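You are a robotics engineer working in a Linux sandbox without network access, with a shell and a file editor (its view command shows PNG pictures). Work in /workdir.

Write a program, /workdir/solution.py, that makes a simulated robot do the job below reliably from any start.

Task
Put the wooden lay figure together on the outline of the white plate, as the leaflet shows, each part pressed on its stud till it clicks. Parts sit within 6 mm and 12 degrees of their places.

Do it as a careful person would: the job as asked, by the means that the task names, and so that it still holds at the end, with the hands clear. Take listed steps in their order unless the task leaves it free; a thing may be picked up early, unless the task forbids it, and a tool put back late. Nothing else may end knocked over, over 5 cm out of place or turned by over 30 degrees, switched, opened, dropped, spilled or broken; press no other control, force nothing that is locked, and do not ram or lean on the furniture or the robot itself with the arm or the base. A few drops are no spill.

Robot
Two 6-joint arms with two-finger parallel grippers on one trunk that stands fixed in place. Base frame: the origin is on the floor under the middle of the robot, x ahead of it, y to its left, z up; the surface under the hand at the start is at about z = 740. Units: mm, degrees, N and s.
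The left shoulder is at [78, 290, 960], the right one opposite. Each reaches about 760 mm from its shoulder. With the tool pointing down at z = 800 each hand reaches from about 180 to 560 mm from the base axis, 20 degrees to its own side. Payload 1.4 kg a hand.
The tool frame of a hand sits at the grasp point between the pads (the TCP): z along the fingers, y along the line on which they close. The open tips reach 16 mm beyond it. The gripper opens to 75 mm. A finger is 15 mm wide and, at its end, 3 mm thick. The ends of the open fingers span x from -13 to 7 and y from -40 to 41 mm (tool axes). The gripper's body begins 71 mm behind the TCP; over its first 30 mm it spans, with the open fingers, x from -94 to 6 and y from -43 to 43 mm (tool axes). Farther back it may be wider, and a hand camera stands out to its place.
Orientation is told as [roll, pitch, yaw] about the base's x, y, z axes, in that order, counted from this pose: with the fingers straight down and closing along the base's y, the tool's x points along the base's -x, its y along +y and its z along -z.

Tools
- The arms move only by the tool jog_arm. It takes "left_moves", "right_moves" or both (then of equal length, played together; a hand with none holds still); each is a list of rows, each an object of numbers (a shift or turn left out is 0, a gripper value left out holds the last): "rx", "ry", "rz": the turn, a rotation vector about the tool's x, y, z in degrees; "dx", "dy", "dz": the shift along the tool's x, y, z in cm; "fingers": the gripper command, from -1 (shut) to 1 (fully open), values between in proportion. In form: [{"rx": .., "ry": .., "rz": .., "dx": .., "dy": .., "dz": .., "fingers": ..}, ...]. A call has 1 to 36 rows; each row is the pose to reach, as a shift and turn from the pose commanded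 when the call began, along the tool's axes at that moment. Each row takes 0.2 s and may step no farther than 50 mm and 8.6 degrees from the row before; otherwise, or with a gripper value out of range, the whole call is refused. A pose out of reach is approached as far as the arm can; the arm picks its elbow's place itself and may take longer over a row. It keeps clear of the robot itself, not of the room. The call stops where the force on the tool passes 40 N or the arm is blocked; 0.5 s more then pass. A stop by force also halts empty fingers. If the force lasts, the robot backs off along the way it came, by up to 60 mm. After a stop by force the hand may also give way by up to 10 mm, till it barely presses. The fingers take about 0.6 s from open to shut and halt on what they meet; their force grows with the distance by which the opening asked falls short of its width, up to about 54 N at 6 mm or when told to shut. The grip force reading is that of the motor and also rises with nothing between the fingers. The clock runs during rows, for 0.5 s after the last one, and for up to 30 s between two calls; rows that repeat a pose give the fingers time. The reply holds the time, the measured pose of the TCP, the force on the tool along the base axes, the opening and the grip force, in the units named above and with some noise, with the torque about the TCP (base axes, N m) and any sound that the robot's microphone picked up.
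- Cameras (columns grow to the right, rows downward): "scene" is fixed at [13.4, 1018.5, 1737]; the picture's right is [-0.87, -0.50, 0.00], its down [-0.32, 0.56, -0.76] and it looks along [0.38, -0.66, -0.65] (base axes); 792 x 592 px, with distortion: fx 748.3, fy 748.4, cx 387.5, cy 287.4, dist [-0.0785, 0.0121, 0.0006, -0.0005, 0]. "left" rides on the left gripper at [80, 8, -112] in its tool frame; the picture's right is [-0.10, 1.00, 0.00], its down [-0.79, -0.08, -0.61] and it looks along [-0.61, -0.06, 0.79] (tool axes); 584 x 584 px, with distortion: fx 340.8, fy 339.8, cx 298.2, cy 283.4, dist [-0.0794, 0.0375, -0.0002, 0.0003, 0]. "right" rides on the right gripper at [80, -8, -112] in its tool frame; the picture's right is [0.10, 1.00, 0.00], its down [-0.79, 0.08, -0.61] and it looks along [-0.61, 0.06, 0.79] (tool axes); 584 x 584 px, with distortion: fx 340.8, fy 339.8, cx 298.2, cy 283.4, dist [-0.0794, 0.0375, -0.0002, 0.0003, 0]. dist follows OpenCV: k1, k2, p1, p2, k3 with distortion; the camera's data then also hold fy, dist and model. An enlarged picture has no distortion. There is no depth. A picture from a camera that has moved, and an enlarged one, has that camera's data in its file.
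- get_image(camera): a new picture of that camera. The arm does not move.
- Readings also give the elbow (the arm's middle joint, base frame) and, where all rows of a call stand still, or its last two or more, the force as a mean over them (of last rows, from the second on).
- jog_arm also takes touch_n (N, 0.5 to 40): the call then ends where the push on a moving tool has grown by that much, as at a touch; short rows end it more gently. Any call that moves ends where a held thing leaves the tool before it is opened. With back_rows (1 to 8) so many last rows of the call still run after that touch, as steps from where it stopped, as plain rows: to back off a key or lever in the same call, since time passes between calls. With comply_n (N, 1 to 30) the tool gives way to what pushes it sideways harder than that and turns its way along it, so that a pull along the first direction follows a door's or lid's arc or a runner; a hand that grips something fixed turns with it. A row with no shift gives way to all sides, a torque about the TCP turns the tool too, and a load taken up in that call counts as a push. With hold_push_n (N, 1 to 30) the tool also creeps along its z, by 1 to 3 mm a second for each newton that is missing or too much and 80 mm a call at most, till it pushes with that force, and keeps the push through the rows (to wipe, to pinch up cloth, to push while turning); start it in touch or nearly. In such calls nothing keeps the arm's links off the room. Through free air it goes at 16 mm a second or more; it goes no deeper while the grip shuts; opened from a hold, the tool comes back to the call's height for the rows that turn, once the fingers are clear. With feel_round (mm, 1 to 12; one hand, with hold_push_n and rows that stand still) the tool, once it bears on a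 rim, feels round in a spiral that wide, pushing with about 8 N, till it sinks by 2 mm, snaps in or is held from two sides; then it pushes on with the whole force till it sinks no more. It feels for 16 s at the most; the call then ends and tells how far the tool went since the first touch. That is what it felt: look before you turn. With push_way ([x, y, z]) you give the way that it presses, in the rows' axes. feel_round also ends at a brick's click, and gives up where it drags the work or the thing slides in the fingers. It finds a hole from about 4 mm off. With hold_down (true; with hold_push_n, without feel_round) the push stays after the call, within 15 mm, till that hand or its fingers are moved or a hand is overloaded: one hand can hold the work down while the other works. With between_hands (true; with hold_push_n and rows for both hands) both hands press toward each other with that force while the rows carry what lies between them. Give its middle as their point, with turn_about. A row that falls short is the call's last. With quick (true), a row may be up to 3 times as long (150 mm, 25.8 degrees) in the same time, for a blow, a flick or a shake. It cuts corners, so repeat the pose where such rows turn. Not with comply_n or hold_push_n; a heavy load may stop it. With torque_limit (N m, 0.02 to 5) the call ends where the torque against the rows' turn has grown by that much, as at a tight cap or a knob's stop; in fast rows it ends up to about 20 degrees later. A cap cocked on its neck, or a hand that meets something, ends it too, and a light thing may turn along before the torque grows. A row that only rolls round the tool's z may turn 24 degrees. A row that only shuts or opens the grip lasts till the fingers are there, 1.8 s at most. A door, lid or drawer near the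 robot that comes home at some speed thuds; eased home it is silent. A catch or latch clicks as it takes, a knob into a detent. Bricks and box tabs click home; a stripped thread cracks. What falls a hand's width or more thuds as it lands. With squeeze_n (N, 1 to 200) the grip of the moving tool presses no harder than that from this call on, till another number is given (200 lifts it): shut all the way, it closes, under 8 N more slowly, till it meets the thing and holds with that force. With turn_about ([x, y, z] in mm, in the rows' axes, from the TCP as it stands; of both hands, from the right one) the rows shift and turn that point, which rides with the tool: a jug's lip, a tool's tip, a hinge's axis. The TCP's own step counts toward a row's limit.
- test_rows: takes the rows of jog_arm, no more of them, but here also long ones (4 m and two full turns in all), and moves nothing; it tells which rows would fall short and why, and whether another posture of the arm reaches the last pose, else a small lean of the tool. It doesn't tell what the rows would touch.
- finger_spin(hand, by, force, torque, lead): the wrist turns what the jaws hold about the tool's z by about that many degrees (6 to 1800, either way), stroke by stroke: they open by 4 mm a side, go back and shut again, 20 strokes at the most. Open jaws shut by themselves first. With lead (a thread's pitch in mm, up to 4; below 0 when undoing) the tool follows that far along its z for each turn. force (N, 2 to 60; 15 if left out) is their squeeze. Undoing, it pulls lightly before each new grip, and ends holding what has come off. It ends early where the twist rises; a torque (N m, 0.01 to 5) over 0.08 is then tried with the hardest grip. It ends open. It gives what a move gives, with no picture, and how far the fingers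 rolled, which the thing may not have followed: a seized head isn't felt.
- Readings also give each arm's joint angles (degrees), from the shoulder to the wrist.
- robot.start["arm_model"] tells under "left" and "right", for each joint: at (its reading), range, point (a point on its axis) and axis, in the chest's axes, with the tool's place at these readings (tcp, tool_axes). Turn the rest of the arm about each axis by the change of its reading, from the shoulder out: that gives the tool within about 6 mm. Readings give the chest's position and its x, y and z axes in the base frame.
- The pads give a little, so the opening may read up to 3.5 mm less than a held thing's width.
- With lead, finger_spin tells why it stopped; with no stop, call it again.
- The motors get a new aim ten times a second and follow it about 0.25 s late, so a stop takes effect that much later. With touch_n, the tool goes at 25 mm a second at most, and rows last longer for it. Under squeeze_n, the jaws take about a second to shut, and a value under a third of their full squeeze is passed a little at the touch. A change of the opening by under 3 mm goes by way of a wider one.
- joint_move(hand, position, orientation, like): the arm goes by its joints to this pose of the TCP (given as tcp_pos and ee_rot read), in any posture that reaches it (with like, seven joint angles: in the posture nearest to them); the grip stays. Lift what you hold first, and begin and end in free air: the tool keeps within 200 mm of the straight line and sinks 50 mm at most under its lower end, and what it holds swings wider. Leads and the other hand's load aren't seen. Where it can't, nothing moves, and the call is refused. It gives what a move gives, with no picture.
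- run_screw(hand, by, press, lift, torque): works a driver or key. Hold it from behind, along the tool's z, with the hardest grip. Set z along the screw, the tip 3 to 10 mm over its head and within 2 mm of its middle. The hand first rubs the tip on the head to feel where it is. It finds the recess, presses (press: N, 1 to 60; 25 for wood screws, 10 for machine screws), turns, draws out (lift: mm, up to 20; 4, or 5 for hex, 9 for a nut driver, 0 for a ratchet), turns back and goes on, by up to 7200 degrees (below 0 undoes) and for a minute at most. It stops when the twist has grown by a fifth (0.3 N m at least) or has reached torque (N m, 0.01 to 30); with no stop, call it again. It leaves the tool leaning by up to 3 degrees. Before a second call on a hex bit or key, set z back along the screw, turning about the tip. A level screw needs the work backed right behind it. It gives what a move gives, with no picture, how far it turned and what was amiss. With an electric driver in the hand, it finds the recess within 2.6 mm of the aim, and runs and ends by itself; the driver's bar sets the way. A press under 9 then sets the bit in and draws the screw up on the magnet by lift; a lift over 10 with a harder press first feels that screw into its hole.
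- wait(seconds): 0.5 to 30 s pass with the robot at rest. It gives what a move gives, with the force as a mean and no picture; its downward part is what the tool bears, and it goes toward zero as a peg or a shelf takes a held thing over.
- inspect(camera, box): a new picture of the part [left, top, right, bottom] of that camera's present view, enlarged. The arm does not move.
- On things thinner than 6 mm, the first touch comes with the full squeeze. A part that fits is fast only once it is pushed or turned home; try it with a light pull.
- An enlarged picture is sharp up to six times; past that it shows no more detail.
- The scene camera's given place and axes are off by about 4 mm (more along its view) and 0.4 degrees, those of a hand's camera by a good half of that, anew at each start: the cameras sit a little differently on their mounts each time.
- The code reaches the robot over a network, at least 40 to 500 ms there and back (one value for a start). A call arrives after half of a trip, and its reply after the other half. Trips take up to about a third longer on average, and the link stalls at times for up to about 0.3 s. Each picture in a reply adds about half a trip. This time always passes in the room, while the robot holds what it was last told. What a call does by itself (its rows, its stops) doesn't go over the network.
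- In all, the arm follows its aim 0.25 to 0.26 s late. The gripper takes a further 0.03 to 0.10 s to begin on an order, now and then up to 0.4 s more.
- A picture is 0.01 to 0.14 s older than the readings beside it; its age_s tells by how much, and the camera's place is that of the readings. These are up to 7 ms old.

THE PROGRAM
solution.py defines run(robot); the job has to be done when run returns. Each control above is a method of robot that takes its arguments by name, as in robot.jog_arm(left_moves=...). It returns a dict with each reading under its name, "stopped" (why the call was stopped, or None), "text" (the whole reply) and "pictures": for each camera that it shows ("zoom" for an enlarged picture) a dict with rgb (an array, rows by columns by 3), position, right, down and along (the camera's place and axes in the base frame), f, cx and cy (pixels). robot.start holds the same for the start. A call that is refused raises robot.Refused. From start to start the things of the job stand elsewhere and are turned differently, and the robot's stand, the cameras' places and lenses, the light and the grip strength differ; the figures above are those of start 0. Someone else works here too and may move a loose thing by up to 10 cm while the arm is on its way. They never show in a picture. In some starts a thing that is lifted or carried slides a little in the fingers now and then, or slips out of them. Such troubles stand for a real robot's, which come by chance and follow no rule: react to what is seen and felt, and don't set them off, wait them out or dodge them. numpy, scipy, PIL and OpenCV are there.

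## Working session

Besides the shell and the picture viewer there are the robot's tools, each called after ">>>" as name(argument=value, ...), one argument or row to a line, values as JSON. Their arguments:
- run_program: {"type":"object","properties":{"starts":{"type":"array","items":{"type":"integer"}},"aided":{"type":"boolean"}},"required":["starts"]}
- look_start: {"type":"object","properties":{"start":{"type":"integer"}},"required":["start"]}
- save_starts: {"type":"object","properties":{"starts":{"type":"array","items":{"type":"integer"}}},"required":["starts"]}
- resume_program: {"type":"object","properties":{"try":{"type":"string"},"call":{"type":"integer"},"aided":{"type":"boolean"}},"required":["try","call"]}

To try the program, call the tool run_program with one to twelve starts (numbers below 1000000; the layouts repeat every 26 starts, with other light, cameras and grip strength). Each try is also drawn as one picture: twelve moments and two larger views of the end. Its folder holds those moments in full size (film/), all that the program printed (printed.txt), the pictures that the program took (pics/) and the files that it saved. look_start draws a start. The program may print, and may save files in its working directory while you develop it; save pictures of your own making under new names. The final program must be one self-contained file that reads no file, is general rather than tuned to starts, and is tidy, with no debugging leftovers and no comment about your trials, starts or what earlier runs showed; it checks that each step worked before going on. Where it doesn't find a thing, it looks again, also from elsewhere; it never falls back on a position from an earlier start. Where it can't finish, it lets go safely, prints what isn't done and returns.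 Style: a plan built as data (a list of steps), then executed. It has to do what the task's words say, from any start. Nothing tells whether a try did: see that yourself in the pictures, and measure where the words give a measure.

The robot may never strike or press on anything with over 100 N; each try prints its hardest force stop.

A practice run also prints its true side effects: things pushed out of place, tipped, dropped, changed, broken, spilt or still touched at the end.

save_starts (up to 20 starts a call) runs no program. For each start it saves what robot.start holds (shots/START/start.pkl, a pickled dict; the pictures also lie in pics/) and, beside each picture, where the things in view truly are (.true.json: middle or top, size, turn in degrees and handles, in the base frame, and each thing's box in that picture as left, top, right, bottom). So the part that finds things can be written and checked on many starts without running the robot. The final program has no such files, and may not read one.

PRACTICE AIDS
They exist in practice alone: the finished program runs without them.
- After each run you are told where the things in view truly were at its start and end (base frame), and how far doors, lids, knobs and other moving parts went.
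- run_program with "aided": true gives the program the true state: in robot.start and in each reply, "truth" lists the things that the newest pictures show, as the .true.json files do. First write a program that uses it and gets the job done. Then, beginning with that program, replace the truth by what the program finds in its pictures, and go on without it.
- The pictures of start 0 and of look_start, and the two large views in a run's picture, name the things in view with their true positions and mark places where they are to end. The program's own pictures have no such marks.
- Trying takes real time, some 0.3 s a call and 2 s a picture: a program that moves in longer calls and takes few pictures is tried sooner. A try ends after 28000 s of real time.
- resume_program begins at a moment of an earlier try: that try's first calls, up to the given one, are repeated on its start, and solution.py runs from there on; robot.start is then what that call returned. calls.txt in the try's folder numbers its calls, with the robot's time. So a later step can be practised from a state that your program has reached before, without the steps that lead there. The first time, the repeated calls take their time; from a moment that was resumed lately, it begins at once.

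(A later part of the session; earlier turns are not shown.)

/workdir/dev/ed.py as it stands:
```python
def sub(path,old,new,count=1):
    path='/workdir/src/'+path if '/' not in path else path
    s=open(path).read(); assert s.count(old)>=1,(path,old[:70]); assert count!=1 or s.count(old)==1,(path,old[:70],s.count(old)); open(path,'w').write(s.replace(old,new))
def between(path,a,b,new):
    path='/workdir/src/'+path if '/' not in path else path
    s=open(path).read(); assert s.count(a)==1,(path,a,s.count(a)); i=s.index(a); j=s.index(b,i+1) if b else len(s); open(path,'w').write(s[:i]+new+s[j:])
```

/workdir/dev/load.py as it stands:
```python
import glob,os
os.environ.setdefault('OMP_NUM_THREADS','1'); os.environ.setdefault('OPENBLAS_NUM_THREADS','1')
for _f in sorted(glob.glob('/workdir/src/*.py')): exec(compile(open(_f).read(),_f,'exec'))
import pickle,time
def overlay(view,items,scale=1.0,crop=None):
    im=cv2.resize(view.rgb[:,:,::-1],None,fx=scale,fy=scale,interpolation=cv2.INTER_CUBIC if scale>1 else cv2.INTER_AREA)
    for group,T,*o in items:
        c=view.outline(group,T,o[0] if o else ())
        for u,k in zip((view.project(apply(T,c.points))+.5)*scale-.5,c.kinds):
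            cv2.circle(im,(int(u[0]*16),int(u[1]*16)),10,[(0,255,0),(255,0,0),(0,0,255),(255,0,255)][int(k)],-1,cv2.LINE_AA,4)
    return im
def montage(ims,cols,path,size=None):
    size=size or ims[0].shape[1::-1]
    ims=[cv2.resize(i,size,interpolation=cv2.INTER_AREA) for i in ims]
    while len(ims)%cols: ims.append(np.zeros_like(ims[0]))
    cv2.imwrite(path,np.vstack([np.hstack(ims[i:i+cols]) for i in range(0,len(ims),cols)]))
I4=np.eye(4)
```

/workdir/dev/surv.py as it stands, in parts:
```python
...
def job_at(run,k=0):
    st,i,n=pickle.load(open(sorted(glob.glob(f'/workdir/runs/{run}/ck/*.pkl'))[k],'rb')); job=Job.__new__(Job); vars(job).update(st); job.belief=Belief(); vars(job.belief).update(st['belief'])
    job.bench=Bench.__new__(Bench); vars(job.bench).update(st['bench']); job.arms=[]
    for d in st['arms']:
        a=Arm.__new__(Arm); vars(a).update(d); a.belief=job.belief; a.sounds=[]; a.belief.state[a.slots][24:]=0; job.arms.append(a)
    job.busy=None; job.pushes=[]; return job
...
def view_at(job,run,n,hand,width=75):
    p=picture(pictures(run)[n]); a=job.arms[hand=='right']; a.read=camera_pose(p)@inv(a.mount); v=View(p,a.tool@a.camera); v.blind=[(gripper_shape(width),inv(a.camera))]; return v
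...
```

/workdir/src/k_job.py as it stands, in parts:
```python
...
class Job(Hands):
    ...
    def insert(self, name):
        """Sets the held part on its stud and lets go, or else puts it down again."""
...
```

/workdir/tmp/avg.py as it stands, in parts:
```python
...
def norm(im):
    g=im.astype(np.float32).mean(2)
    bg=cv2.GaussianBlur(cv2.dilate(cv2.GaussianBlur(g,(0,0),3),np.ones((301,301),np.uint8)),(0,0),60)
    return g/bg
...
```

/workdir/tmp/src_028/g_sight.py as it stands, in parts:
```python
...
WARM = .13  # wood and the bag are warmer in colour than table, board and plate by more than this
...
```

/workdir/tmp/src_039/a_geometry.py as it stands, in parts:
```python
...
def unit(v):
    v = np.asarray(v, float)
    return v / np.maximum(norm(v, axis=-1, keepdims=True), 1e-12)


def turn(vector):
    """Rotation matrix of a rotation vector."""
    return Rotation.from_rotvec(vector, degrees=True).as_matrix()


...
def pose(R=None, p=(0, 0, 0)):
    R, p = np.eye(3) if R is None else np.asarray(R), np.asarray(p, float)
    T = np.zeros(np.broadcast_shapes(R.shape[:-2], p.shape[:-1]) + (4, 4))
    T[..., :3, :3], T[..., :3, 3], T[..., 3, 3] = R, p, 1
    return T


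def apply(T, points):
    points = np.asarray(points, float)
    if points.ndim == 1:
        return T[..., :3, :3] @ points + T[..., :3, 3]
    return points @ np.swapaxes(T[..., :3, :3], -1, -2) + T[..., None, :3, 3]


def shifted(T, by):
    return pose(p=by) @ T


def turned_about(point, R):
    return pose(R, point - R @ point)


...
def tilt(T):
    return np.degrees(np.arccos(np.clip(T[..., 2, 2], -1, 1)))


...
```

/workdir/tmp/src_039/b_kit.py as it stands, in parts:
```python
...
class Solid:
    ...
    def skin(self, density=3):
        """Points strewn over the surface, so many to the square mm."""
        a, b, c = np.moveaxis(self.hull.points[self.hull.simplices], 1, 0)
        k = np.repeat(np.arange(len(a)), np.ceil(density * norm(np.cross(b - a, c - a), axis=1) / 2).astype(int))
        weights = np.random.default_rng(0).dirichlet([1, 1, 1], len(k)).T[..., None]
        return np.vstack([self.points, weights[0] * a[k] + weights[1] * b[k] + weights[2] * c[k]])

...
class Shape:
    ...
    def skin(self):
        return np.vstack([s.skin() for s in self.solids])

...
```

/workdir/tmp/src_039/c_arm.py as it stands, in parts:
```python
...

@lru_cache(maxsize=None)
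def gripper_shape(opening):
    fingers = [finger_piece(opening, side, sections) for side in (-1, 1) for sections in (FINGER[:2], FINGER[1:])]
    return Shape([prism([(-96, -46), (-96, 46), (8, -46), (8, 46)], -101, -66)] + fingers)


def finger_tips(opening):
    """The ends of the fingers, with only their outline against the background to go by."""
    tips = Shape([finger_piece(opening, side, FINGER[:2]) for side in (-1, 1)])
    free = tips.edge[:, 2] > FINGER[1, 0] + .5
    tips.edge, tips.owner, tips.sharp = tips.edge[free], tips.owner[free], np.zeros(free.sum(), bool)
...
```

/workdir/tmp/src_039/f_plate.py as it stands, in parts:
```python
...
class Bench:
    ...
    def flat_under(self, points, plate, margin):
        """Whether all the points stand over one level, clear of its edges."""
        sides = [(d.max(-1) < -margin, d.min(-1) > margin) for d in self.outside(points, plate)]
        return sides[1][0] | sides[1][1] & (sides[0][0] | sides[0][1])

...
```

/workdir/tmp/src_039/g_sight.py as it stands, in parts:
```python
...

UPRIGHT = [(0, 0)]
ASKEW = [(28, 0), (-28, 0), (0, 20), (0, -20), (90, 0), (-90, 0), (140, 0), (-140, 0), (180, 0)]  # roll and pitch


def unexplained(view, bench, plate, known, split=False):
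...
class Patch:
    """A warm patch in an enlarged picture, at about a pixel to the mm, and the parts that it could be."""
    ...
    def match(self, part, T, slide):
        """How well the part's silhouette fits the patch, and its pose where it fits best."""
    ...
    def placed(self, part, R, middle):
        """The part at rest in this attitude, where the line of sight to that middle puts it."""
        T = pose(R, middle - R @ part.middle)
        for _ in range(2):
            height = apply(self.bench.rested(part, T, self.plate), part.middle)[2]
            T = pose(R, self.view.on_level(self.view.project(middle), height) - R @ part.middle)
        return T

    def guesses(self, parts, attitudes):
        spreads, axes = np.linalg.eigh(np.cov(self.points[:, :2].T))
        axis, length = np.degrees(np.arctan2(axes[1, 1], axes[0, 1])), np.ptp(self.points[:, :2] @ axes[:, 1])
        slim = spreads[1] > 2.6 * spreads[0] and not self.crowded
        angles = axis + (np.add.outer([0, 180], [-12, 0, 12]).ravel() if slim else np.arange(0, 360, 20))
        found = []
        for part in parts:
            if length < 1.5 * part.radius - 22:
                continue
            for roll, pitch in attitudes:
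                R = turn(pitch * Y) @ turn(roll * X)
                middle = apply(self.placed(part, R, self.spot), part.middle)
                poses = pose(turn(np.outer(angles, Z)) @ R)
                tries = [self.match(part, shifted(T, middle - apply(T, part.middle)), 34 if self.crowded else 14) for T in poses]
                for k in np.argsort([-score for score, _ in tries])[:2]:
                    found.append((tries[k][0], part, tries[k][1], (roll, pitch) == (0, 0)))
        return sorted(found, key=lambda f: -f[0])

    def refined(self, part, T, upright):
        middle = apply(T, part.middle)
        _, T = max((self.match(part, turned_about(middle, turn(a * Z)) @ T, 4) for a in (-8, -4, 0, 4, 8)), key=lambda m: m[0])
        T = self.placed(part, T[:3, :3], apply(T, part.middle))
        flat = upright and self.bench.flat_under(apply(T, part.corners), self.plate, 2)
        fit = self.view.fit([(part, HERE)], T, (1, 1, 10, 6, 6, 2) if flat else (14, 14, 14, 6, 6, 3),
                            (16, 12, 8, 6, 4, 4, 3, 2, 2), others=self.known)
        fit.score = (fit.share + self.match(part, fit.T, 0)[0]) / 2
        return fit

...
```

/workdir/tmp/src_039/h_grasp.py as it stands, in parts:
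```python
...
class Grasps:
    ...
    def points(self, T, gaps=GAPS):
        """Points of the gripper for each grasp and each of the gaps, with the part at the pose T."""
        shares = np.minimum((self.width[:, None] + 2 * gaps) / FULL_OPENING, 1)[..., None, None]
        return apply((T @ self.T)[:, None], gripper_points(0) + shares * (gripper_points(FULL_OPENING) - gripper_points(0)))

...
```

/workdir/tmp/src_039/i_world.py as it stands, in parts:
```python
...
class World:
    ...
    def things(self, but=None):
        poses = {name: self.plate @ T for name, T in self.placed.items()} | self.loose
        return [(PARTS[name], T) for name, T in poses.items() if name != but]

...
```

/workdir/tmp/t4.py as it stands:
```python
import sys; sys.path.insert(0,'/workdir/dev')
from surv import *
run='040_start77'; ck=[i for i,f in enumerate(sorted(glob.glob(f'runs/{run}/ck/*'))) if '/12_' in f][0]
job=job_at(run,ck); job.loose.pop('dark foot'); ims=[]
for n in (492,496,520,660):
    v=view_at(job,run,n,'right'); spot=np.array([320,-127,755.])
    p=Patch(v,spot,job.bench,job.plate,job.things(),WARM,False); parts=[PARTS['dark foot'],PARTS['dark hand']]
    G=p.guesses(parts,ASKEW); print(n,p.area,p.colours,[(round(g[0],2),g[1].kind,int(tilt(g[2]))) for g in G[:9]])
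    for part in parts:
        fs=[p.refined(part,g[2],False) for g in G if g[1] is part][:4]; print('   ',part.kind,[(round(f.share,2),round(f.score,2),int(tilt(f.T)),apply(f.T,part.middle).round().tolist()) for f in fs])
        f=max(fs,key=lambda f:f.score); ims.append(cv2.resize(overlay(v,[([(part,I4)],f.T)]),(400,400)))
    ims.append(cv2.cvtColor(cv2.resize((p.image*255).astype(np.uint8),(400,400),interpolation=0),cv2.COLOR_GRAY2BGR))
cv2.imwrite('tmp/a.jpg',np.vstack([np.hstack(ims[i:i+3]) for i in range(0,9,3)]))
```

```bash
cd /workdir; cat dev/mock.py dev/ed.py dev/brief.py; cat src/e_motion.py
```

```text
import sys,json,io,contextlib; sys.path.insert(0,'/workdir/dev')
from aid import *
import traceback
ST=pickle.load(open('/workdir/runs/025_start8/ck/01_0064.pkl','rb'))[0]
START=pickle.load(open('/workdir/shots/8/start.pkl','rb'))
class Mock:
    class Refused(Exception): pass
    def __init__(s): s.start=START; s.T={h:read_tool(START,h) for h in SIDE}; s.w={h:75. for h in SIDE}; s.n=0; s.say=''; s.job=None; s.hits=[]; s.expect=0
    def jog_arm(s,**k):
        s.n+=1
        for h in SIDE:
            rows=k.get(h+'_moves')
            if not rows: continue
            assert 1<=len(rows)<=36
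            T0=last=s.T[h]; arm=s.job.arms[h=='right']
            for r in rows:
                T=T0@pose(turn([r['rx'],r['ry'],r['rz']]),np.array([r['dx'],r['dy'],r['dz']])*10); d,a=gap(last,T); last=T
                if d>50 or a>8.6: raise s.Refused('row too long %.0f %.0f'%(d,a))
                if 'fingers' in r: s.w[h]=max((r['fingers']+1)*37.5,s.expect)
                if arm.slack(T)<-2: s.hits.append((s.n,'limit',h,round(float(arm.slack(T))),CTX()))
            s.T[h]=T
        r=dict(stopped=None,text='heard: '+s.say); s.say=''
        for h in SIDE: r|={h+'_tcp_pos':s.T[h][:3,3],h+'_ee_rot':Rotation.from_matrix(s.T[h][:3,:3]@DOWN).as_euler('xyz',True),h+'_width':s.w[h],h+'_wrist_force':[0,0,0]}
        return r
def CTX(): return '/'.join(f.name for f in traceback.extract_stack() if f.filename.endswith(('job.py','hands.py','world.py')))[-50:]
class V:
    def search(s,g,T,*a,**k): return Fit(T,.9,100,0)
def look(s,box=None): s.robot.n+=1; return V()
Arm.look=look
World.sight_plate=lambda *a,**k:True
World.refit=lambda s,v,n,T,r:T
World.refit_load=lambda *a:True
World.spots_in=lambda *a:[]
Job.refit_placed=lambda *a:True
def search(s,n,near):
    T=s.loose[n]; EV.append('search %s %s>%s'%(n,apply(T,PARTS[n].middle)[:2].round(),near[:2].round())); T=shifted(T,near-apply(T,PARTS[n].middle)); s.loose[n]=s.bench.rested(PARTS[n],T,s.plate)
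World.search=search
EV=[]; RNG=[None]
def wrap(cls,name,before):
    f=getattr(cls,name)
    def g(s,*a,**k): before(s,*a,**k); return f(s,*a,**k)
    setattr(cls,name,g)
def b_grip(s,o,**k): s.robot.expect=sys._getframe(2).f_locals['grasp'].width-2 if o==0 else 0
wrap(Arm,'grip',b_grip)
def b_press(s,n,f):
    s.robot.expect=0
    if not s.clicked(n) or n in s.popped:
        s.popped.discard(n); s.sounds.append('snap')
        if PARTS[n].kind in('chest','upper arm','waist') and 'wooden chest' in s.placed and RNG[0].random()<.3:
            o=[k for k in('wooden waist','wooden chest') if k!=n and k not in s.popped][:1]; s.popped|=set(o); s.sounds+=['pop']*len(o)
wrap(Job,'press',b_press)
def b_turn(s,j,a):
    EV.append('turn %s %.1f'%(j,a))
    if j not in s.popped and s.clicked(j): s.popped.add(j); s.sounds.append('pop')
wrap(Job,'turn_joint',b_turn)
wrap(Job,'hand_over',lambda s,g:EV.append('handover '+s.load.part.name))
wrap(Job,'unload',lambda s:EV.append('unload'))
wrap(Job,'put_down',lambda s,*a:EV.append('down'))
Setback.__init__=lambda e,*a:(Exception.__init__(e,*a),EV.append('SETBACK %s'%e))[0]; PLAN=BUILDING+CLOSING
def layout(start,rng,shuffle):
    th={}
    for f in glob.glob('/workdir/shots/%d/pics/*.true.json'%start): th|=truths({'truth':json.load(open(f))['things']})
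    P=pickle.load(open('/workdir/tmp/plates.pkl','rb'))[start]; plate=level_pose(*P[:2,3],PLATE_TOP,-90+rng.normal(0,.3))
    b=Bench.__new__(Bench); b.low=np.array([-442.,-238]); b.high=b.low+BOARD_SIZE; b.edge=-278; b.backdrop=TABLE_TOP; b.frame=plate
    for n in PARTS:
        if n not in th: th[n]=dict(name=n,centre=[*apply(plate,[rng.uniform(-430,450),rng.uniform(-290,-130),0])[:2],758],tilt=0,yaw=rng.uniform(0,360))
    slots=np.array([th[n]['centre'][:2] for n in PARTS if n in th])
    loose={}; names=[n for n in PARTS if n in th]; order=rng.permutation(len(names)) if shuffle else range(len(names))
    for n,k in sorted(zip(names,order),key=lambda x:-PARTS[x[0]].radius):
        p=PARTS[n]
        for i in range(200):
            roll=rng.choice([90,-90,180,150]) if p.radius<55 and p.kind not in('chest','pelvis') and rng.random()<(.04 if shuffle else 0) or not shuffle and th[n]['tilt']>45 else 0
            R=turn(Z*(rng.uniform(0,360) if shuffle else heading(truth_pose(th[n])[1])))@turn(roll*X); T=pose(R,np.r_[slots[k]+rng.normal(0,i/3,2),760]-R@p.middle); T=b.rested(p,T,plate); c=apply(T,p.corners[::4])
            if c[:,0].min()>225 and b.outside(c,plate)[1].min()>3 and all(norm(c[:,None,:2]-apply(U,PARTS[m].corners[::4])[:,:2],axis=2).min()>12 for m,U in loose.items()): break
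        loose[n]=T
    return plate,b,loose
def one(start,seed):
    rng=RNG[0]=np.random.default_rng(seed*100+start); EV.clear(); robot=Mock(); job=robot.job=Job(robot); job.belief.state[:]=0; job.popped=set(); t0=time.process_time()
    plate,job.bench,job.loose=layout(start,rng,seed>0); job.belief.place_plate(plate)
    if len(job.loose)<18: return print(start,'only',len(job.loose))
    for a in job.arms: job.park(a)
    for step,*args in PLAN[1:]:

        if step=='check_figure':
            j=rng.choice(list(PARTS)); job.move_limb(j,job.placed[j]@pose(turn(Z*min(14,np.degrees(7/max(PARTS[j].middle[0],20) if 'wooden' not in j else .04)))))
        try: r=job.attempt(step,*args)
        except Exception: r=traceback.format_exc()[-700:]
        if r: EV.append('GAVE UP %s %s %s'%(step,args,r)); break
    print(start,seed,'calls',robot.n,'cpu %.0f'%(time.process_time()-t0),'mem',__import__('resource').getrusage(0).ru_maxrss//1024,'downs',EV.count('down'),[e for e in EV if e!='down'],sorted(robot.hits,key=lambda h:h[3])[:3],flush=True)
if __name__=='__main__':
    for a in sys.argv[1:]: one(*map(int,a.split(':')))
def sub(path,old,new,count=1):
    path='/workdir/src/'+path if '/' not in path else path
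    s=open(path).read(); assert s.count(old)>=1,(path,old[:70]); assert count!=1 or s.count(old)==1,(path,old[:70],s.count(old)); open(path,'w').write(s.replace(old,new))
def between(path,a,b,new):
    path='/workdir/src/'+path if '/' not in path else path
    s=open(path).read(); assert s.count(a)==1,(path,a,s.count(a)); i=s.index(a); j=s.index(b,i+1) if b else len(s); open(path,'w').write(s[:i]+new+s[j:])
import sys,re
# compact story of a log
for path in sys.argv[1:]:
    out=[]; print('==',path)
    for l in open(path+'/log.txt'):
        l=l.rstrip().replace('wooden ','').replace('pale ','p.').replace('dark ','d.').replace('upper arm','uarm')
        m=re.match(r"\[(\d+) +(\d+)\] (.*)",l); n=m and m.group(1); t=m.group(3).strip() if m else l.strip()
        if t.startswith('STEP'): out.append('|%s %s'%(n,re.sub(r"STEP \d+ |assemble |[\[\]']","",t).strip()+':'))
        elif t.startswith('!!'):
            c=re.match(r"!! call (\d+)",t).group(1); w=re.findall(r'snap|pop|thud|left the tool|\d+ N|out of reach|blocked',t); out.append('S' if w==['snap'] else '<%s@%s>'%('+'.join(w),c))
        elif t.startswith('inserted'): out.append('i' if 'True' in t else 'INSFAIL@'+n)
        elif t.startswith('pressed'): out.append('p'+t[t.find('style')+6]+('' if ' new ' in t else '('+re.sub(r' (left|right) style.*','',t[8:])+')'))
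        elif t.startswith('plan'): out.append(('R' if ' right at' in t else 'L')+('*' if 'staged' in t else ''))
        elif re.match('SETBACK|SLID|SEARCH|HANDOVER|UNLOAD|TURN|Traceback',t): out.append('{%s %s}'%(n,t[:52]))
    print(' '.join(out))


# ------------------------------------------------------------------------------------------ moving the arms

WORK_POINT = np.array([480., 0, 800])
TABLE_TOP, BOARD_TOP, PLATE_TOP = 740.0, 749.0, 758.0

# How far an arm's readings may be off: joint offsets, sag under weight, the mounting of the base and of the
# camera, and the play in the joints.
FAULT_SPREAD = np.array([1.2, 1, 1.2, 3, 1.2, 1.5] + [.2] * 6 + [1, 1, 1, 8, 8, 6] + [.3, .3, .3, 1.5, 1.5, 1.5] + [.1] * 6)
FAULT_SLOTS, PLATE_SLOTS = {"left": slice(0, 30), "right": slice(30, 60)}, slice(60, 63)

FINEST = 4.5  # pixels to the mm that a picture is enlarged to at most
RUN_UP = [(0, 8), (5, 10), (5, 10), (2.5, 7), (0, 5), (0, 3.5), (0, 2), (0, 1), (0, .4), (0, 0)]  # aside and up, row by row


def steps(start, end, pace):
    """Poses up to the end that lie one row apart."""
    distance, angle = gap(start, end)
    n = int(max(distance / pace, angle / 8)) + 1
    return [blend(start, end, (i + 1) / n) for i in range(n)]


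def level_pose(x, y, z, angle):
    return pose(turn(np.multiply.outer(angle, Z)), np.stack(np.broadcast_arrays(x, y, z), -1))


def joint_axes(hand, q):
    """A point on each joint's axis, and the axis."""
    s = SIDE[hand]
    R = turn(-s * q[0] * Z)
    points, axes = [np.array([60., 300 * s, 960])], [-s * Z]
    p = points[0] + 20 * R[:, 0]
    for angle, length in ((q[1], UPPER_ARM), (q[2] - ELBOW_OFFSET, FOREARM), (q[3] + ELBOW_OFFSET, WRIST_LINK)):
        points.append(p), axes.append(R[:, 1])
        R = R @ turn(angle * Y)
        p = p + length * R[:, 2]
    return np.array(points + [p, p]), np.array(axes + [-s * R[:, 0], -s * R @ turn(-s * (q[4] - 90) * X)[:, 2]])


def twists(points, axes, at):
    """Turn and shift of the point at, for one degree about each axis."""
    return np.c_[axes, np.radians(np.cross(axes, at - points))].T


def twisted(T, twist):
    return pose(turn(twist[:3]) @ T[:3, :3], T[:3, 3] + twist[3:])


def twist_between(A, B):
    return np.r_[turn_of(B[:3, :3] @ A[:3, :3].T), B[:3, 3] - A[:3, 3]]


class Belief:
    """A Kalman filter for the faults of both arms' readings and for where the plate lies."""

    def __init__(self):
        self.state, self.spread = np.zeros(63), np.diag(np.r_[FAULT_SPREAD, FAULT_SPREAD, 0, 0, 0] ** 2)
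        self.state[[9, 10, 39, 40]] = .55  # the elbow and the wrist sag

    @property
    def plate(self):
        x, y, angle = self.state[PLATE_SLOTS]
        return level_pose(x, y, PLATE_TOP, angle)

    def place_plate(self, T, doubt=0.):
        self.state[PLATE_SLOTS] = *T[:2, 3], heading(T)
        self.spread[PLATE_SLOTS, PLATE_SLOTS] += np.diag([doubt, doubt, doubt / 3]) ** 2

    def learn(self, H, miss, noise):
        gain = self.spread @ H.T @ inv(H @ self.spread @ H.T + noise)
        self.state += gain @ miss
        self.spread = self.spread - gain @ H @ self.spread
        self.spread = (self.spread + self.spread.T) / 2


class Arm:
    """One arm, moved in true poses as far as its fault is known."""

    def __init__(self, robot, hand, belief, sounds):
        self.robot, self.hand, self.belief, self.sounds, self.slots = robot, hand, belief, sounds, FAULT_SLOTS[hand]
        usual = pose(DOWN, WORK_POINT + [0, 150 * SIDE[hand], 0])
        self.usual = twists(*joint_axes(hand, joints_for(hand, usual)[0]), usual[:3, 3])
        self.usual[:3] = 0
        self.joints = np.zeros(6)
        self.take(robot.start)
        self.aim = self.read  # the pose last commanded, which the arm trails
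        picture = robot.start["pictures"][hand]
        self.mount = self.camera = inv(self.read) @ camera_pose(picture)  # as it is given, and as it is found
        self.lens = picture["f"], np.array([picture["cx"], picture["cy"]]), picture["rgb"].shape[1]

    def effects(self, read):
        """How each entry of the fault turns and shifts the tool."""
        points, axes = joint_axes(self.hand, joints_for(self.hand, read)[0])
        tcp = read[:3, 3]
        joints = twists(points, axes, tcp)
        load = (np.cross(tcp - 110 * read[:3, 2] - points, -Z) * axes).sum(1) / 100
        base = np.c_[twists(WORK_POINT, np.eye(3), tcp), np.eye(6)[:, 3:]]
        return np.c_[joints - self.usual, joints * load, base, np.kron(np.eye(2), read[:3, :3]), joints]

    @property
    def tool(self):
        return twisted(self.read, self.effects(self.read) @ self.belief.state[self.slots])

    def reading_for(self, true):
        read = true
        for _ in range(3):
            read = twisted(true, -self.effects(read) @ self.belief.state[self.slots])
        return read

    def slack(self, T):
        """How far true poses are from the arm's limits, in degrees of a joint or their like."""
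        fault = self.belief.state[self.slots]
        base = shifted(turned_about(WORK_POINT, turn(fault[12:15])), fault[15:18] - self.usual[3:] @ fault[:6])
        T = inv(base) @ T
        q, stretch = joints_for(self.hand, T)
        joints = np.minimum(q - fault[:6] - JOINT_RANGE[:, 0], JOINT_RANGE[:, 1] - q + fault[:6]).min(-1)
        return np.min([joints, .7 * (FULL_STRETCH - stretch), .5 * off_trunk(self.hand, T)], axis=0)

    def sight_plate(self, fit):
        """Learns from the plate's pose as it shows from the tool's believed pose; the fit's pivot is the TCP."""
        tool, plate = self.tool, self.belief.plate
        H = np.zeros((6, 63))
        H[:, self.slots] = self.effects(self.read)
        H[:, PLATE_SLOTS] = -np.c_[np.eye(6)[:, 3:5], twists(plate[:3, 3], Z[None], tool[:3, 3])]
        noise = 9 * fit.spread + np.diag([.01, .01, .01, .03, .03, .03]) ** 2
        self.belief.learn(H, twist_between(tool, plate @ inv(fit.T) @ tool), noise)

    def take(self, reply):
        self.reply, self.read, self.width = reply, read_tool(reply, self.hand), reply[self.hand + "_width"]
        self.force = np.array(reply[self.hand + "_wrist_force"])
        self.listen(reply)
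        joints, belief = joints_for(self.hand, self.read)[0], self.belief
        kept, renewed = np.ones(63), np.zeros(63)
        kept[self.slots][24:] = np.exp(-np.abs(joints - self.joints) / 1.5)
        renewed[self.slots] = FAULT_SPREAD ** 2 * (1 - kept[self.slots] ** 2)
        belief.state *= kept
        belief.spread = belief.spread * np.outer(kept, kept) + np.diag(renewed)
        self.joints = joints
        return reply

    def listen(self, reply):
        for line in reply["text"].splitlines():
            if line.startswith("heard"):
                self.sounds += re.findall(r"snap|pop|thud", line)

    def command(self, aims, fingers=()):
        """One call of jog_arm through commanded poses; fingers holds an opening or None for each."""
        rows = [dict(zip(("rx", "ry", "rz", "dx", "dy", "dz"), np.r_[turn_of(step[:3, :3]), step[:3, 3] / 10].round(4).tolist()))
                for step in inv(self.aim) @ np.array(aims)]
        for row, opening in zip(rows, fingers):
            if opening is not None:
                row["fingers"] = float(np.clip(opening / FULL_OPENING * 2 - 1, -1, 1))
        reply = self.take(self.robot.jog_arm(**{self.hand + "_moves": rows}))
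        self.aim = self.read if reply["stopped"] else aims[-1]
        return reply

    def jog(self, path, opening=None, after=0):
        """Runs through read poses that lie one row apart, the fingers moving after so many; tells whether it came through.

        Where the arm falls short, its command is taken back to where it has got to.
        """
        aims = drawn_in(self.hand, self.aim @ inv(self.read) @ np.array(path))
        fingers = [None] * after + [opening] * len(path)
        for first in range(0, len(path), 36):
            reply, last = self.command(aims[first:first + 36], fingers[first:]), path[first:first + 36][-1]
            if reply["stopped"]:
                return False
            if "out of reach" in reply["text"] and (gap(last, self.read)[0] > 12 or gap(last, self.read)[1] > 6):
                self.command(self.aim @ inv(last) @ np.array(steps(last, self.read, 40)[:36]))
                return False
        return True

    def line(self, *targets, pace=35., **options):
        """Moves straight through true poses, at most pace mm to a row."""
        path = [self.read]
        for target in targets:
            path += steps(path[-1], self.reading_for(target), pace)
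        return self.jog(path[1:], **options)

    def nudge(self, by, pace=20.):
        return self.jog(steps(self.read, shifted(self.read, by), pace))

    def settle(self, target, within, point=(0, 0, 0), tries=4):
        """Comes down on a pose in free air till a point of the tool is close enough to its place there.

        Every try ends with the same slow run-up, so that the joints' friction leaves the same error each time.
        """
        aside = SIDE[self.hand] * unit(np.cross(self.read[:3, 3] - [60, 300 * SIDE[self.hand], 0], Z))
        for left in range(tries, -1, -1):
            miss, skew = apply(target, point) - apply(self.tool, point), turn_of(target[:3, :3] @ self.tool[:3, :3].T)
            if norm(miss[:2]) < within and abs(miss[2]) < max(1.5 * within, 1.2) and norm(skew) < 1.3:
                return True
            goal = turned_about(apply(self.read, point), turn(.8 * skew * (norm(skew) > .8))) @ self.read
            run_up = [shifted(goal, miss * (.9 if norm(miss) > 2 else .7) + out * aside + up * Z) for out, up in RUN_UP]
            if not left or not self.jog(steps(self.read, run_up[0], 30) + run_up[1:]):
                return False

    def grip(self, opening):
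        return self.jog([self.read] * 2, opening)

    def swing(self, start, end):
        """True poses from start to end with all joints turning evenly."""
        a, b = joints_for(self.hand, start)[0], joints_for(self.hand, end)[0]
        fine = [tool_for(self.hand, a + (b - a) * i / 12) for i in range(13)]
        n = int(12 * (np.array([gap(*pair) for pair in zip(fine, fine[1:])]) / [42, 7.4]).max()) + 1
        return [tool_for(self.hand, a + (b - a) * i / n) for i in range(1, n)] + [end]

    def viewpoint(self, target, distance, facing=None, row=125):
        """A pose in reach from which the target shows above the fingers, as steeply as may be."""
        f, centre, _ = self.lens
        ray = self.camera[:3, :3] @ unit([0, (row - centre[1]) / f, 1])
        bearing = np.degrees(np.arctan2(target[1] - 300 * SIDE[self.hand], target[0] - 60))
        facing = bearing if facing is None else facing
        yaw, lean = (a.ravel() for a in np.meshgrid(facing + np.arange(-60, 61, 10), np.arange(-10, 61, 5)))
        R = turn(np.outer(yaw, Z)) @ turn(np.outer(-lean, Y)) @ DOWN
        poses = pose(R, target - R @ (distance * ray + self.camera[:3, 3]))
        low = apply(poses, gripper_points(FULL_OPENING))[..., 2].min(-1) < PLATE_TOP + 45
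        cost = np.abs(lean + 5) + .5 * np.abs(yaw - facing) + 5 * (14 - self.slack(poses)).clip(0) + 999 * low
        return poses[cost.argmin()]

    def look(self, box=None):
        box = (0, 0, self.lens[2], self.lens[2]) if box is None else box
        reply = self.robot.inspect(camera=self.hand, box=[int(b) for b in box])
        self.listen(reply)
        picture = reply["pictures"]["zoom"]
        self.read = camera_pose(picture) @ inv(self.mount)
        view = View(picture, self.tool @ self.camera)
        view.blind = [(gripper_shape(round(self.width)), inv(self.camera))]
        return view

    def look_at(self, points, margin=12):
        """An enlarged picture that takes in the points."""
        f, centre, size = self.lens
        local = apply(inv(self.tool @ self.camera), points)
        rays = local[:, :2] / np.maximum(local[:, 2:], 20)
        pixels = rays * (1 - .06 * (rays ** 2).sum(1, keepdims=True).clip(0, 2)) * f + centre
        least = max(size / 12, size / 2 * f / max(local[:, 2].mean(), 100) / FINEST)
        half = np.clip(np.ptp(pixels, axis=0).max() / 2 + margin, least, size / 2)
        middle = np.clip((pixels.min(0) + pixels.max(0)) / 2, half, size - half)
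        return self.look([*(middle - half), *(middle + half)])

    def find_fingers(self):
        """Corrects the camera's place on the gripper by where the fingertips show."""
        size, tips = self.lens[2], finger_tips(self.width)
        view = self.look(np.array([.24, .22, .78, .76]) * size)
        view.T, view.blind = self.mount, []
        starts = [pose(p=depth * unit(FINGER_TIP * Z - self.mount[:3, 3])) for depth in (0, -4, 4)]
        fits = [view.fit([(tips, HERE)], T, (.2, .2, .2, 3, 3, 3), (20, 16, 12, 8, 6, 4, 3, 2, 2), prior=HERE) for T in starts]
        fit = max(fits, key=lambda f: f.share)
        if fit.share > .65:
            self.camera = inv(fit.T) @ self.mount
        return fit.share > .65
```

```bash
cd /workdir; cp -r src tmp/src_040; cat dev/aid.py | head -60; cat > tmp/t5.py <<'E'
import sys; sys.path.insert(0,'/workdir/dev')
from aid import *
# stable resting attitudes
for name,p in PARTS.items():
    sk=np.vstack([s.points for s in p.solids]); vols=np.array([s.hull.volume for s in p.solids]); cs=np.array([s.skin().mean(0) for s in p.solids]); com=vols@cs/vols.sum()
    rng=np.random.default_rng(0); D=unit(rng.normal(size=(3000,3))); hull=ConvexHull(sk); V=sk[hull.vertices]-com
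    # quasi-static descent on support height
    def h(D): return (D@V.T).max(1)
    for st in [.15]*30+[.06]*30+[.02]*30:
        E=unit(D+st*rng.normal(size=D.shape)*.6); ok=h(E)<h(D); D[ok]=E[ok]
    out=[]; left=np.ones(len(D),bool)
    while left.any():
        c=(D[left]@D[left].T>.97); i=c.sum(1).argmax(); d=D[left][i]; m=left&(D@d>.97); d=unit(D[m].mean(0)); up=-d
        out.append('(%d,%d) %d%% h%.0f'%(np.degrees(np.arctan2(up[1],up[2])),-np.degrees(np.arcsin(up[0])),100*m.mean(),h(d[None])[0])) if m.mean()>.008 else 0; left&=~m
    print(name,out)
E
python tmp/t5.py
```

```text
from load import *
np.set_printoptions(linewidth=200,suppress=True,precision=1)
def truth_pose(t):
    name={'red handbag':'red bag'}.get(t['name'],t['name']); p=PARTS[name]
    c=p.corners@p.seat[:3,:3].T; mid=(c.min(0)+c.max(0))/2
    R=turn(Z*t['yaw']); return name,pose(R@p.seat[:3,:3],np.array(t['centre'])-R@mid)
def truths(r): return {{'red handbag':'red bag'}.get(t['name'],t['name']):t for t in r.get('truth',[])}
class Spy:
    "wraps the robot: logs stops and sounds, keeps the truth and the last picture"
    def __init__(s,robot): s.r=robot; s.start=robot.start; s.Refused=robot.Refused; s.truth=truths(robot.start); s.n=0; s.t=robot.start.get('t',0)
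    def __getattr__(s,k):
        f=getattr(s.r,k)
        def call(**a):
            try: r=f(**a)
            except s.Refused as e: print('   !! call',s.n,'REFUSED',e); raise
            s.n+=1; s.last=r; s.t=r.get('t',s.t)
            s.fresh=truths(r); s.truth.update(s.fresh)
            odd=[l for l in r['text'].split('\n') if l.startswith(('heard','stopped')) or 'reach' in l]
            if odd: print('   !! call',s.n,'t',s.t,[o[:400] for o in odd])
            return r
        return call
wooden pelvis ['(179,0) 41% h12', '(0,0) 32% h8', '(-89,-21) 8% h23', '(89,-21) 7% h23', '(-179,28) 1% h18', '(-156,-8) 1% h19', '(157,-8) 1% h18', '(-22,-8) 1% h17', '(30,-11) 0% h19']
wooden waist ['(178,0) 34% h11', '(0,0) 29% h8', '(95,0) 13% h13', '(-95,0) 13% h13', '(-160,1) 3% h11', '(150,1) 1% h12', '(-135,3) 0% h13']
wooden chest ['(179,-2) 39% h14', '(0,0) 35% h8', '(94,-38) 2% h31', '(156,-13) 2% h19', '(-90,-40) 2% h31', '(-161,-11) 2% h17', '(-176,24) 1% h18', '(-151,45) 1% h26', '(21,-20) 1% h21', '(-1,17) 1% h18', '(-49,-36) 1% h29', '(159,39) 1% h24', '(-135,-25) 1% h27', '(132,-26) 0% h27', '(50,-36) 0% h29']
wooden neck ['(0,0) 22% h7', '(-90,0) 17% h8', '(90,0) 16% h8', '(179,0) 11% h10', '(127,8) 10% h9', '(-128,8) 10% h9', '(-114,6) 1% h9', '(-67,-1) 1% h10', '(70,-2) 1% h10', '(114,6) 1% h9', '(26,0) 1% h10', '(157,4) 1% h10']
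wooden head ['(0,0) 27% h9', '(166,-4) 17% h13', '(-167,-4) 16% h13', '(-98,-11) 12% h14', '(98,-11) 12% h14', '(-130,-6) 4% h14', '(131,-6) 4% h14', '(-142,89) 3% h21']
dark thigh ['(0,0) 22% h8', '(-90,4) 16% h11', '(90,4) 16% h11', '(179,3) 11% h12', '(149,4) 8% h12', '(-149,4) 8% h12', '(121,5) 4% h12', '(-120,5) 3% h12', '(-25,1) 3% h12', '(25,1) 2% h12']
pale thigh ['(0,0) 22% h8', '(-90,4) 16% h11', '(90,4) 16% h12', '(179,3) 11% h12', '(149,4) 8% h12', '(-149,4) 8% h12', '(121,5) 4% h12', '(-120,5) 3% h12', '(-25,1) 3% h12', '(25,1) 2% h12']
dark shin ['(0,0) 18% h8', '(-93,2) 15% h10', '(94,2) 15% h10', '(-179,3) 10% h10', '(147,3) 8% h10', '(-146,3) 8% h10', '(119,4) 4% h10', '(-25,0) 3% h11', '(-119,4) 3% h10', '(28,0) 3% h11', '(64,1) 3% h12', '(-62,1) 2% h12']
pale shin ['(0,0) 18% h8', '(-93,2) 15% h10', '(94,2) 15% h10', '(-179,3) 10% h10', '(147,3) 9% h10', '(-146,3) 8% h10', '(119,4) 4% h10', '(-118,3) 3% h10', '(-25,0) 3% h11', '(30,0) 3% h11', '(65,1) 3% h12', '(-63,1) 3% h12']
dark foot ['(0,0) 22% h8', '(91,-1) 20% h9', '(-91,-1) 19% h9', '(177,0) 16% h8', '(-154,4) 5% h9', '(131,4) 4% h9', '(-124,4) 3% h9', '(154,4) 1% h9', '(179,89) 1% h21', '(113,2) 1% h9', '(-74,-6) 0% h10']
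pale foot ['(0,0) 22% h8', '(91,-1) 20% h9', '(-91,-1) 19% h9', '(177,0) 16% h8', '(-154,4) 5% h9', '(131,4) 4% h9', '(-124,4) 3% h9', '(154,4) 1% h9', '(179,89) 1% h21', '(113,2) 1% h9', '(-74,-6) 0% h10']
dark upper arm ['(0,0) 21% h8', '(-91,2) 19% h9', '(91,2) 19% h9', '(163,2) 9% h10', '(-164,2) 8% h10', '(-130,2) 6% h10', '(129,2) 6% h10', '(23,0) 2% h11', '(-26,0) 2% h11', '(70,1) 1% h11', '(-69,1) 1% h11']
pale upper arm ['(0,0) 21% h8', '(-91,2) 19% h9', '(91,2) 19% h9', '(163,2) 9% h10', '(-164,2) 8% h10', '(129,2) 6% h10', '(-129,2) 6% h10', '(24,0) 2% h11', '(-26,0) 2% h11', '(68,1) 1% h11', '(-69,1) 1% h11']
dark forearm ['(0,0) 20% h7', '(-93,1) 16% h8', '(93,1) 15% h9', '(128,4) 9% h9', '(-178,3) 9% h9', '(-128,4) 8% h9', '(157,3) 4% h9', '(-155,3) 3% h9', '(-73,0) 2% h10', '(72,0) 2% h10', '(-24,0) 2% h10', '(28,0) 2% h10']
pale forearm ['(0,0) 20% h7', '(-93,1) 16% h8', '(93,1) 15% h9', '(128,4) 9% h9', '(-178,3) 9% h9', '(-128,4) 8% h9', '(157,3) 4% h9', '(-155,3) 3% h9', '(72,0) 2% h10', '(-74,0) 2% h10', '(-24,0) 2% h10', '(27,0) 2% h10']
dark hand ['(0,0) 21% h8', '(-92,0) 20% h8', '(90,0) 19% h8', '(178,0) 16% h8', '(-150,4) 4% h9', '(147,5) 4% h9', '(118,4) 3% h9', '(177,89) 3% h20', '(-123,5) 2% h9', '(-77,-4) 1% h9', '(-168,1) 0% h8']
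pale hand ['(0,0) 22% h7', '(-92,0) 17% h8', '(92,0) 17% h8', '(179,1) 12% h9', '(131,6) 8% h9', '(-129,6) 8% h9', '(-156,4) 3% h9', '(154,4) 1% h9', '(-73,0) 1% h10', '(75,0) 1% h10', '(27,0) 1% h10', '(-25,0) 1% h10']
red bag ['(0,0) 28% h8', '(179,0) 26% h8', '(0,89) 9% h17', '(-94,-12) 9% h15', '(93,-12) 9% h15', '(127,-7) 3% h14', '(-131,-6) 3% h14', '(155,-1) 2% h11', '(-155,-1) 2% h11', '(-26,-5) 0% h14']
```

```bash
cd /workdir; python tmp/t4.py; grep -h "study" runs/03[5-9]*/log.txt runs/040*/log.txt | python -c "
import sys,re,collections
C=collections.Counter()
for l in sys.stdin:
    m=re.findall(r\"\('([a-z ]+)', ([\d.]+), ([\d.]+), (\d+)\)\",l)
    if m: C[(int(m[0][3])+7)//15*15]+=1
    else: C['none']+=1
print(C)"
```

```text
492 535 ['dark'] [(0.64, 'hand', 27), (0.64, 'hand', 20), (0.63, 'hand', 89), (0.63, 'hand', 27), (0.63, 'hand', 180), (0.62, 'foot', 27), (0.62, 'hand', 140), (0.62, 'hand', 20), (0.62, 'foot', 89)]
    foot [(np.float64(0.38), np.float64(0.51), 28, [328.0, -124.0, 752.0]), (np.float64(0.27), np.float64(0.45), 99, [328.0, -122.0, 754.0]), (np.float64(0.36), np.float64(0.51), 38, [326.0, -123.0, 756.0]), (np.float64(0.21), np.float64(0.4), 147, [329.0, -122.0, 753.0])]
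    hand [(np.float64(0.39), np.float64(0.51), 32, [329.0, -125.0, 748.0]), (np.float64(0.33), np.float64(0.5), 26, [327.0, -123.0, 752.0]), (np.float64(0.27), np.float64(0.45), 103, [326.0, -121.0, 761.0]), (np.float64(0.39), np.float64(0.51), 32, [329.0, -125.0, 748.0])]
496 525 ['dark'] [(0.66, 'hand', 27), (0.64, 'foot', 27), (0.64, 'hand', 89), (0.62, 'hand', 180), (0.61, 'hand', 140), (0.61, 'foot', 89), (0.61, 'hand', 140), (0.61, 'hand', 27), (0.61, 'hand', 89)]
    foot [(np.float64(0.3), np.float64(0.47), 31, [320.0, -127.0, 760.0]), (np.float64(0.38), np.float64(0.48), 81, [323.0, -125.0, 755.0]), (np.float64(0.36), np.float64(0.48), 4, [321.0, -129.0, 756.0]), (np.float64(0.25), np.float64(0.42), 118, [326.0, -125.0, 751.0])]
    hand [(np.float64(0.3), np.float64(0.46), 22, [325.0, -127.0, 753.0]), (np.float64(0.35), np.float64(0.48), 74, [321.0, -128.0, 758.0]), (np.float64(0.19), np.float64(0.41), 175, [323.0, -126.0, 755.0]), (np.float64(0.3), np.float64(0.47), 129, [322.0, -128.0, 757.0])]
520 531 ['dark'] [(0.63, 'hand', 20), (0.63, 'hand', 27), (0.63, 'hand', 89), (0.63, 'hand', 179), (0.62, 'hand', 28), (0.61, 'hand', 180), (0.61, 'foot', 89), (0.61, 'hand', 140), (0.61, 'hand', 20)]
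    foot [(np.float64(0.27), np.float64(0.45), 98, [328.0, -121.0, 754.0]), (np.float64(0.4), np.float64(0.52), 26, [328.0, -124.0, 752.0]), (np.float64(0.34), np.float64(0.5), 38, [327.0, -123.0, 756.0]), (np.float64(0.4), np.float64(0.53), 160, [327.0, -123.0, 754.0])]
    hand [(np.float64(0.35), np.float64(0.5), 26, [327.0, -123.0, 752.0]), (np.float64(0.4), np.float64(0.52), 31, [329.0, -125.0, 749.0]), (np.float64(0.29), np.float64(0.45), 101, [327.0, -122.0, 758.0]), (np.float64(0.58), np.float64(0.62), 176, [327.0, -123.0, 753.0])]
660 540 ['dark'] [(0.69, 'hand', 27), (0.65, 'foot', 27), (0.64, 'hand', 140), (0.62, 'hand', 180), (0.62, 'hand', 27), (0.62, 'hand', 140), (0.61, 'hand', 180), (0.61, 'hand', 20), (0.61, 'hand', 20)]
    foot [(np.float64(0.36), np.float64(0.48), 22, [324.0, -122.0, 756.0]), (np.float64(0.17), np.float64(0.4), 149, [325.0, -121.0, 753.0]), (np.float64(0.33), np.float64(0.48), 137, [324.0, -122.0, 755.0]), (np.float64(0.25), np.float64(0.42), 14, [326.0, -122.0, 749.0])]
    hand [(np.float64(0.33), np.float64(0.5), 18, [321.0, -121.0, 759.0]), (np.float64(0.32), np.float64(0.49), 143, [320.0, -121.0, 760.0]), (np.float64(0.21), np.float64(0.4), 176, [321.0, -120.0, 762.0]), (np.float64(0.22), np.float64(0.43), 19, [323.0, -121.0, 756.0])]
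Counter({0: 594, 'none': 223, 15: 28, 30: 21, 90: 12, 180: 10, 150: 2, 165: 2, 135: 1})
```

View /workdir/tmp/a.jpg

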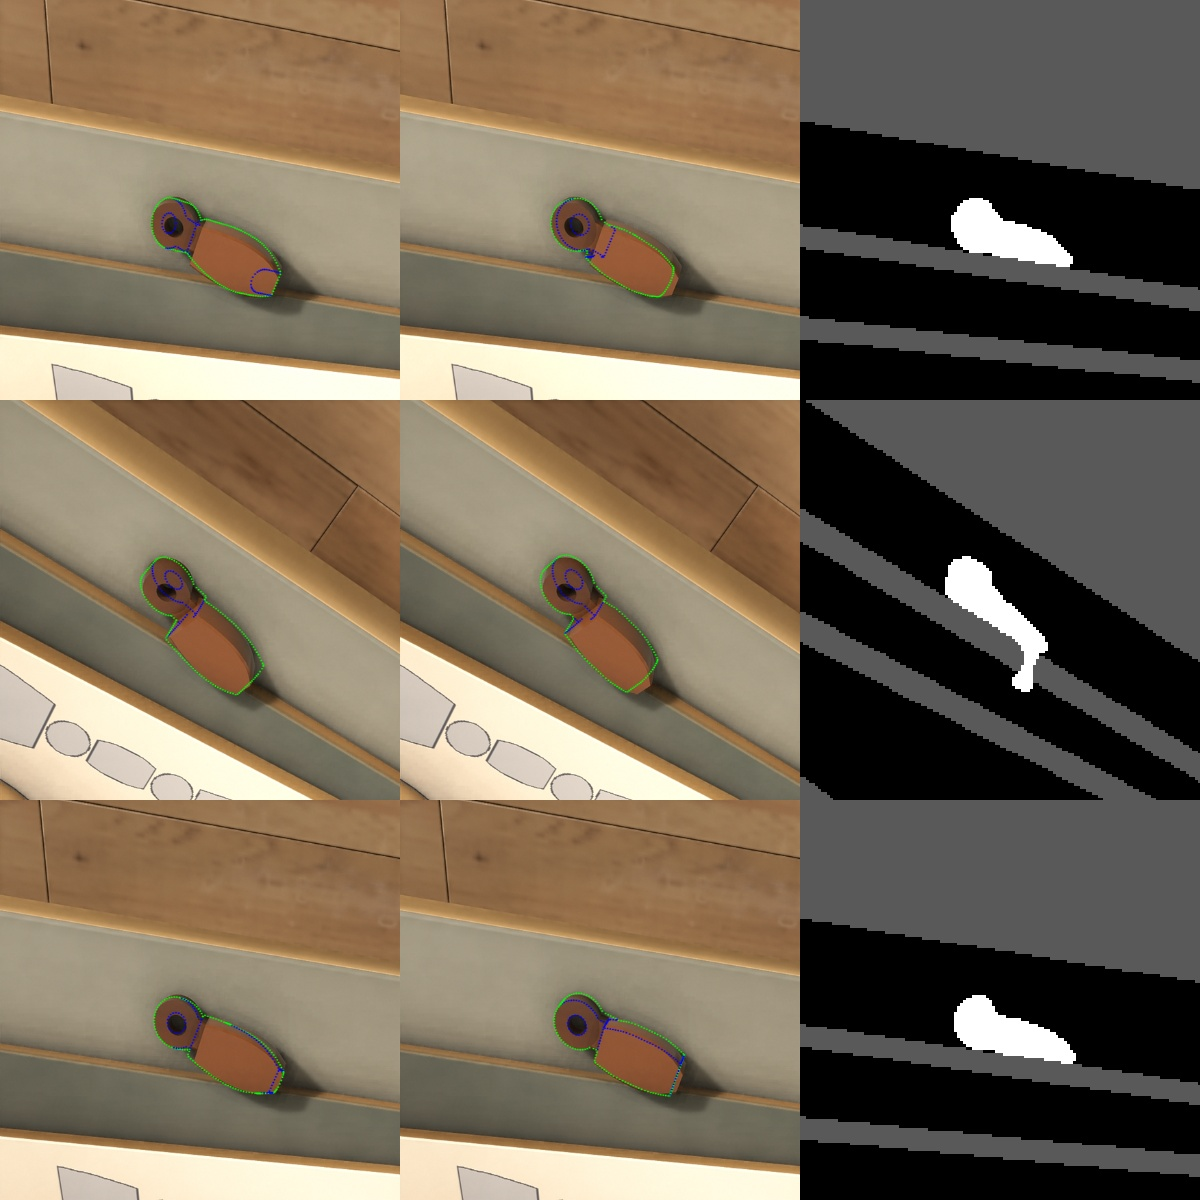

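```bash
cd /workdir; cat > tmp/e1.py <<'E'
import sys; sys.path.insert(0,'/workdir/dev')
from ed import *
sub('g_sight.py','''UPRIGHT = [(0, 0)]
ASKEW = [(28, 0), (-28, 0), (0, 20), (0, -20), (90, 0), (-90, 0), (140, 0), (-140, 0), (180, 0)]  # roll and pitch

''','''@lru_cache(maxsize=None)
def attitudes_of(part):
    """The ways in which a part may lie: upright, with one end on a step, rolled over, or standing on its far end."""
    attitudes = [turn(pitch * Y) for pitch in (0, 20, -20, 90)[:3 + (not part.studs)]]
    for roll in (28, -28, 90, -90, 127, -127, 155, -155, 180):
        pitched = turn(np.outer(np.arange(-44, 45, 2), Y)) @ turn(roll * X)
        attitudes.append(pitched[(pitched[:, 2] @ (part.corners - part.middle).T).min(1).argmax()])
    return attitudes

''')
between('g_sight.py','    def guesses(self','    def refined(','''    def guesses(self, parts, attitudes, each):
        """Poses by how well their silhouettes fit: so many for each part in each of a slice of its attitudes."""
        spreads, axes = np.linalg.eigh(np.cov(self.points[:, :2].T))
        axis, length = np.degrees(np.arctan2(axes[1, 1], axes[0, 1])), np.ptp(self.points[:, :2] @ axes[:, 1])
        slim = spreads[1] > 2.6 * spreads[0] and not self.crowded
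        angles = axis + (np.add.outer([0, 180], [-12, 0, 12]).ravel() if slim else np.arange(0, 360, 20))
        found = []
        for part in parts:
            for R in attitudes_of(part)[attitudes]:
                if length < 1.5 * part.radius * norm(R[:2, 0]) - 22:
                    continue
                middle = apply(self.placed(part, R, self.spot), part.middle)
                poses = pose(turn(np.outer(angles, Z)) @ R)
                tries = [self.match(part, shifted(T, middle - apply(T, part.middle)), 34 if self.crowded else 14) for T in poses]
                found += [(score, part, T) for score, T in sorted(tries, key=lambda t: -t[0])[:each]]
        return sorted(found, key=lambda f: -f[0])

''')
between('g_sight.py','    def refined(',None,'''    def refined(self, part, T):
        middle = apply(T, part.middle)
        _, T = max((self.match(part, turned_about(middle, turn(a * Z)) @ T, 4) for a in (-8, -4, 0, 4, 8)), key=lambda m: m[0])
        T = self.placed(part, T[:3, :3], apply(T, part.middle))
        flat = tilt(T) < 1 and self.bench.flat_under(apply(T, part.corners), self.plate, 2)
        fit = self.view.fit([(part, HERE)], T, (1, 1, 10, 6, 6, 2) if flat else (14, 14, 14, 6, 6, 3),
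                            (16, 12, 8, 6, 4, 4, 3, 2, 2), others=self.known)
        fit.score = (fit.share + self.match(part, fit.T, 0)[0]) / 2
        return fit

    def recognise(self, names, sought):
        """The best fit of each likely part.  Where none fits well, the sought ones are tried in every attitude."""
        fits = {}
        for among, attitudes, each, most in ((names, slice(1), 2, 5), (names, slice(1, None), 2, 9), (sought, slice(None), 6, 80)):
            parts = [PARTS[name] for name in among if self.area > 150 and PARTS[name].colour in self.colours]
            guesses = self.guesses(parts, attitudes, each) if parts else []
            for score, part, T in guesses[:most]:
                if score > max(guesses[0][0] - .15, .4):
                    fit = self.refined(part, T)
                    if part.name not in fits or fit.score > fits[part.name].score:
                        fits[part.name] = fit
            if any(fit.share > .72 and fit.score > .78 for fit in fits.values()):
                break
        return fits
''')
E
python tmp/e1.py; cat > tmp/t4.py <<'E'
import sys; sys.path.insert(0,'/workdir/dev')
from surv import *
ims=[]
for run,step,name,ns,spot in (('040_start77','/12_','dark foot',(492,496,520,660),[320,-127,755.]),('040_start87','/20_','red bag',(861,865,939),[362,-536,755.])):
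    ck=[i for i,f in enumerate(sorted(glob.glob(f'runs/{run}/ck/*'))) if step in f][0]
    job=job_at(run,ck); job.loose.pop(name); names=[n for n in PARTS if n not in job.placed]
    for n in ns:
        v=view_at(job,run,n,'right'); t=time.time()
        p=Patch(v,np.array(spot),job.bench,job.plate,job.things(),WARM,False); F=p.recognise(names,[name])
        print(n,p.area,'%.1fs'%(time.time()-t),[(k,round(float(f.share),2),round(float(f.score),2),int(tilt(f.T)),apply(f.T,PARTS[k].middle).round().tolist()) for k,f in F.items()])
        if name in F: ims.append(cv2.resize(overlay(v,[([(PARTS[name],I4)],F[name].T)]),(350,350)))
ims+=[ims[0]*0]*8
cv2.imwrite('tmp/a.jpg',np.vstack([np.hstack(ims[i:i+4]) for i in (0,4)]))
E
python tmp/t4.py
```

```text
492 535 2.6s [('dark hand', 0.57, 0.61, 175, [326.0, -123.0, 754.0]), ('dark foot', 0.89, 0.77, 179, [328.0, -123.0, 748.0])]
496 525 2.2s [('dark foot', 0.82, 0.72, 179, [328.0, -124.0, 748.0]), ('dark hand', 0.54, 0.59, 179, [325.0, -125.0, 751.0]), ('dark forearm', 0.24, 0.35, 24, [328.0, -117.0, 757.0])]
520 531 2.5s [('dark hand', 0.58, 0.62, 176, [327.0, -123.0, 753.0]), ('dark foot', 0.89, 0.76, 179, [329.0, -123.0, 748.0])]
660 540 2.0s [('dark hand', 0.7, 0.68, 178, [326.0, -123.0, 750.0]), ('dark foot', 0.85, 0.74, 179, [328.0, -123.0, 747.0])]
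861 765 0.6s [('red bag', 0.34, 0.53, 85, [353.0, -531.0, 754.0])]
865 987 1.0s [('red bag', 0.35, 0.56, 85, [351.0, -533.0, 754.0])]
939 880 1.2s [('red bag', 0.26, 0.51, 86, [366.0, -541.0, 757.0])]
```

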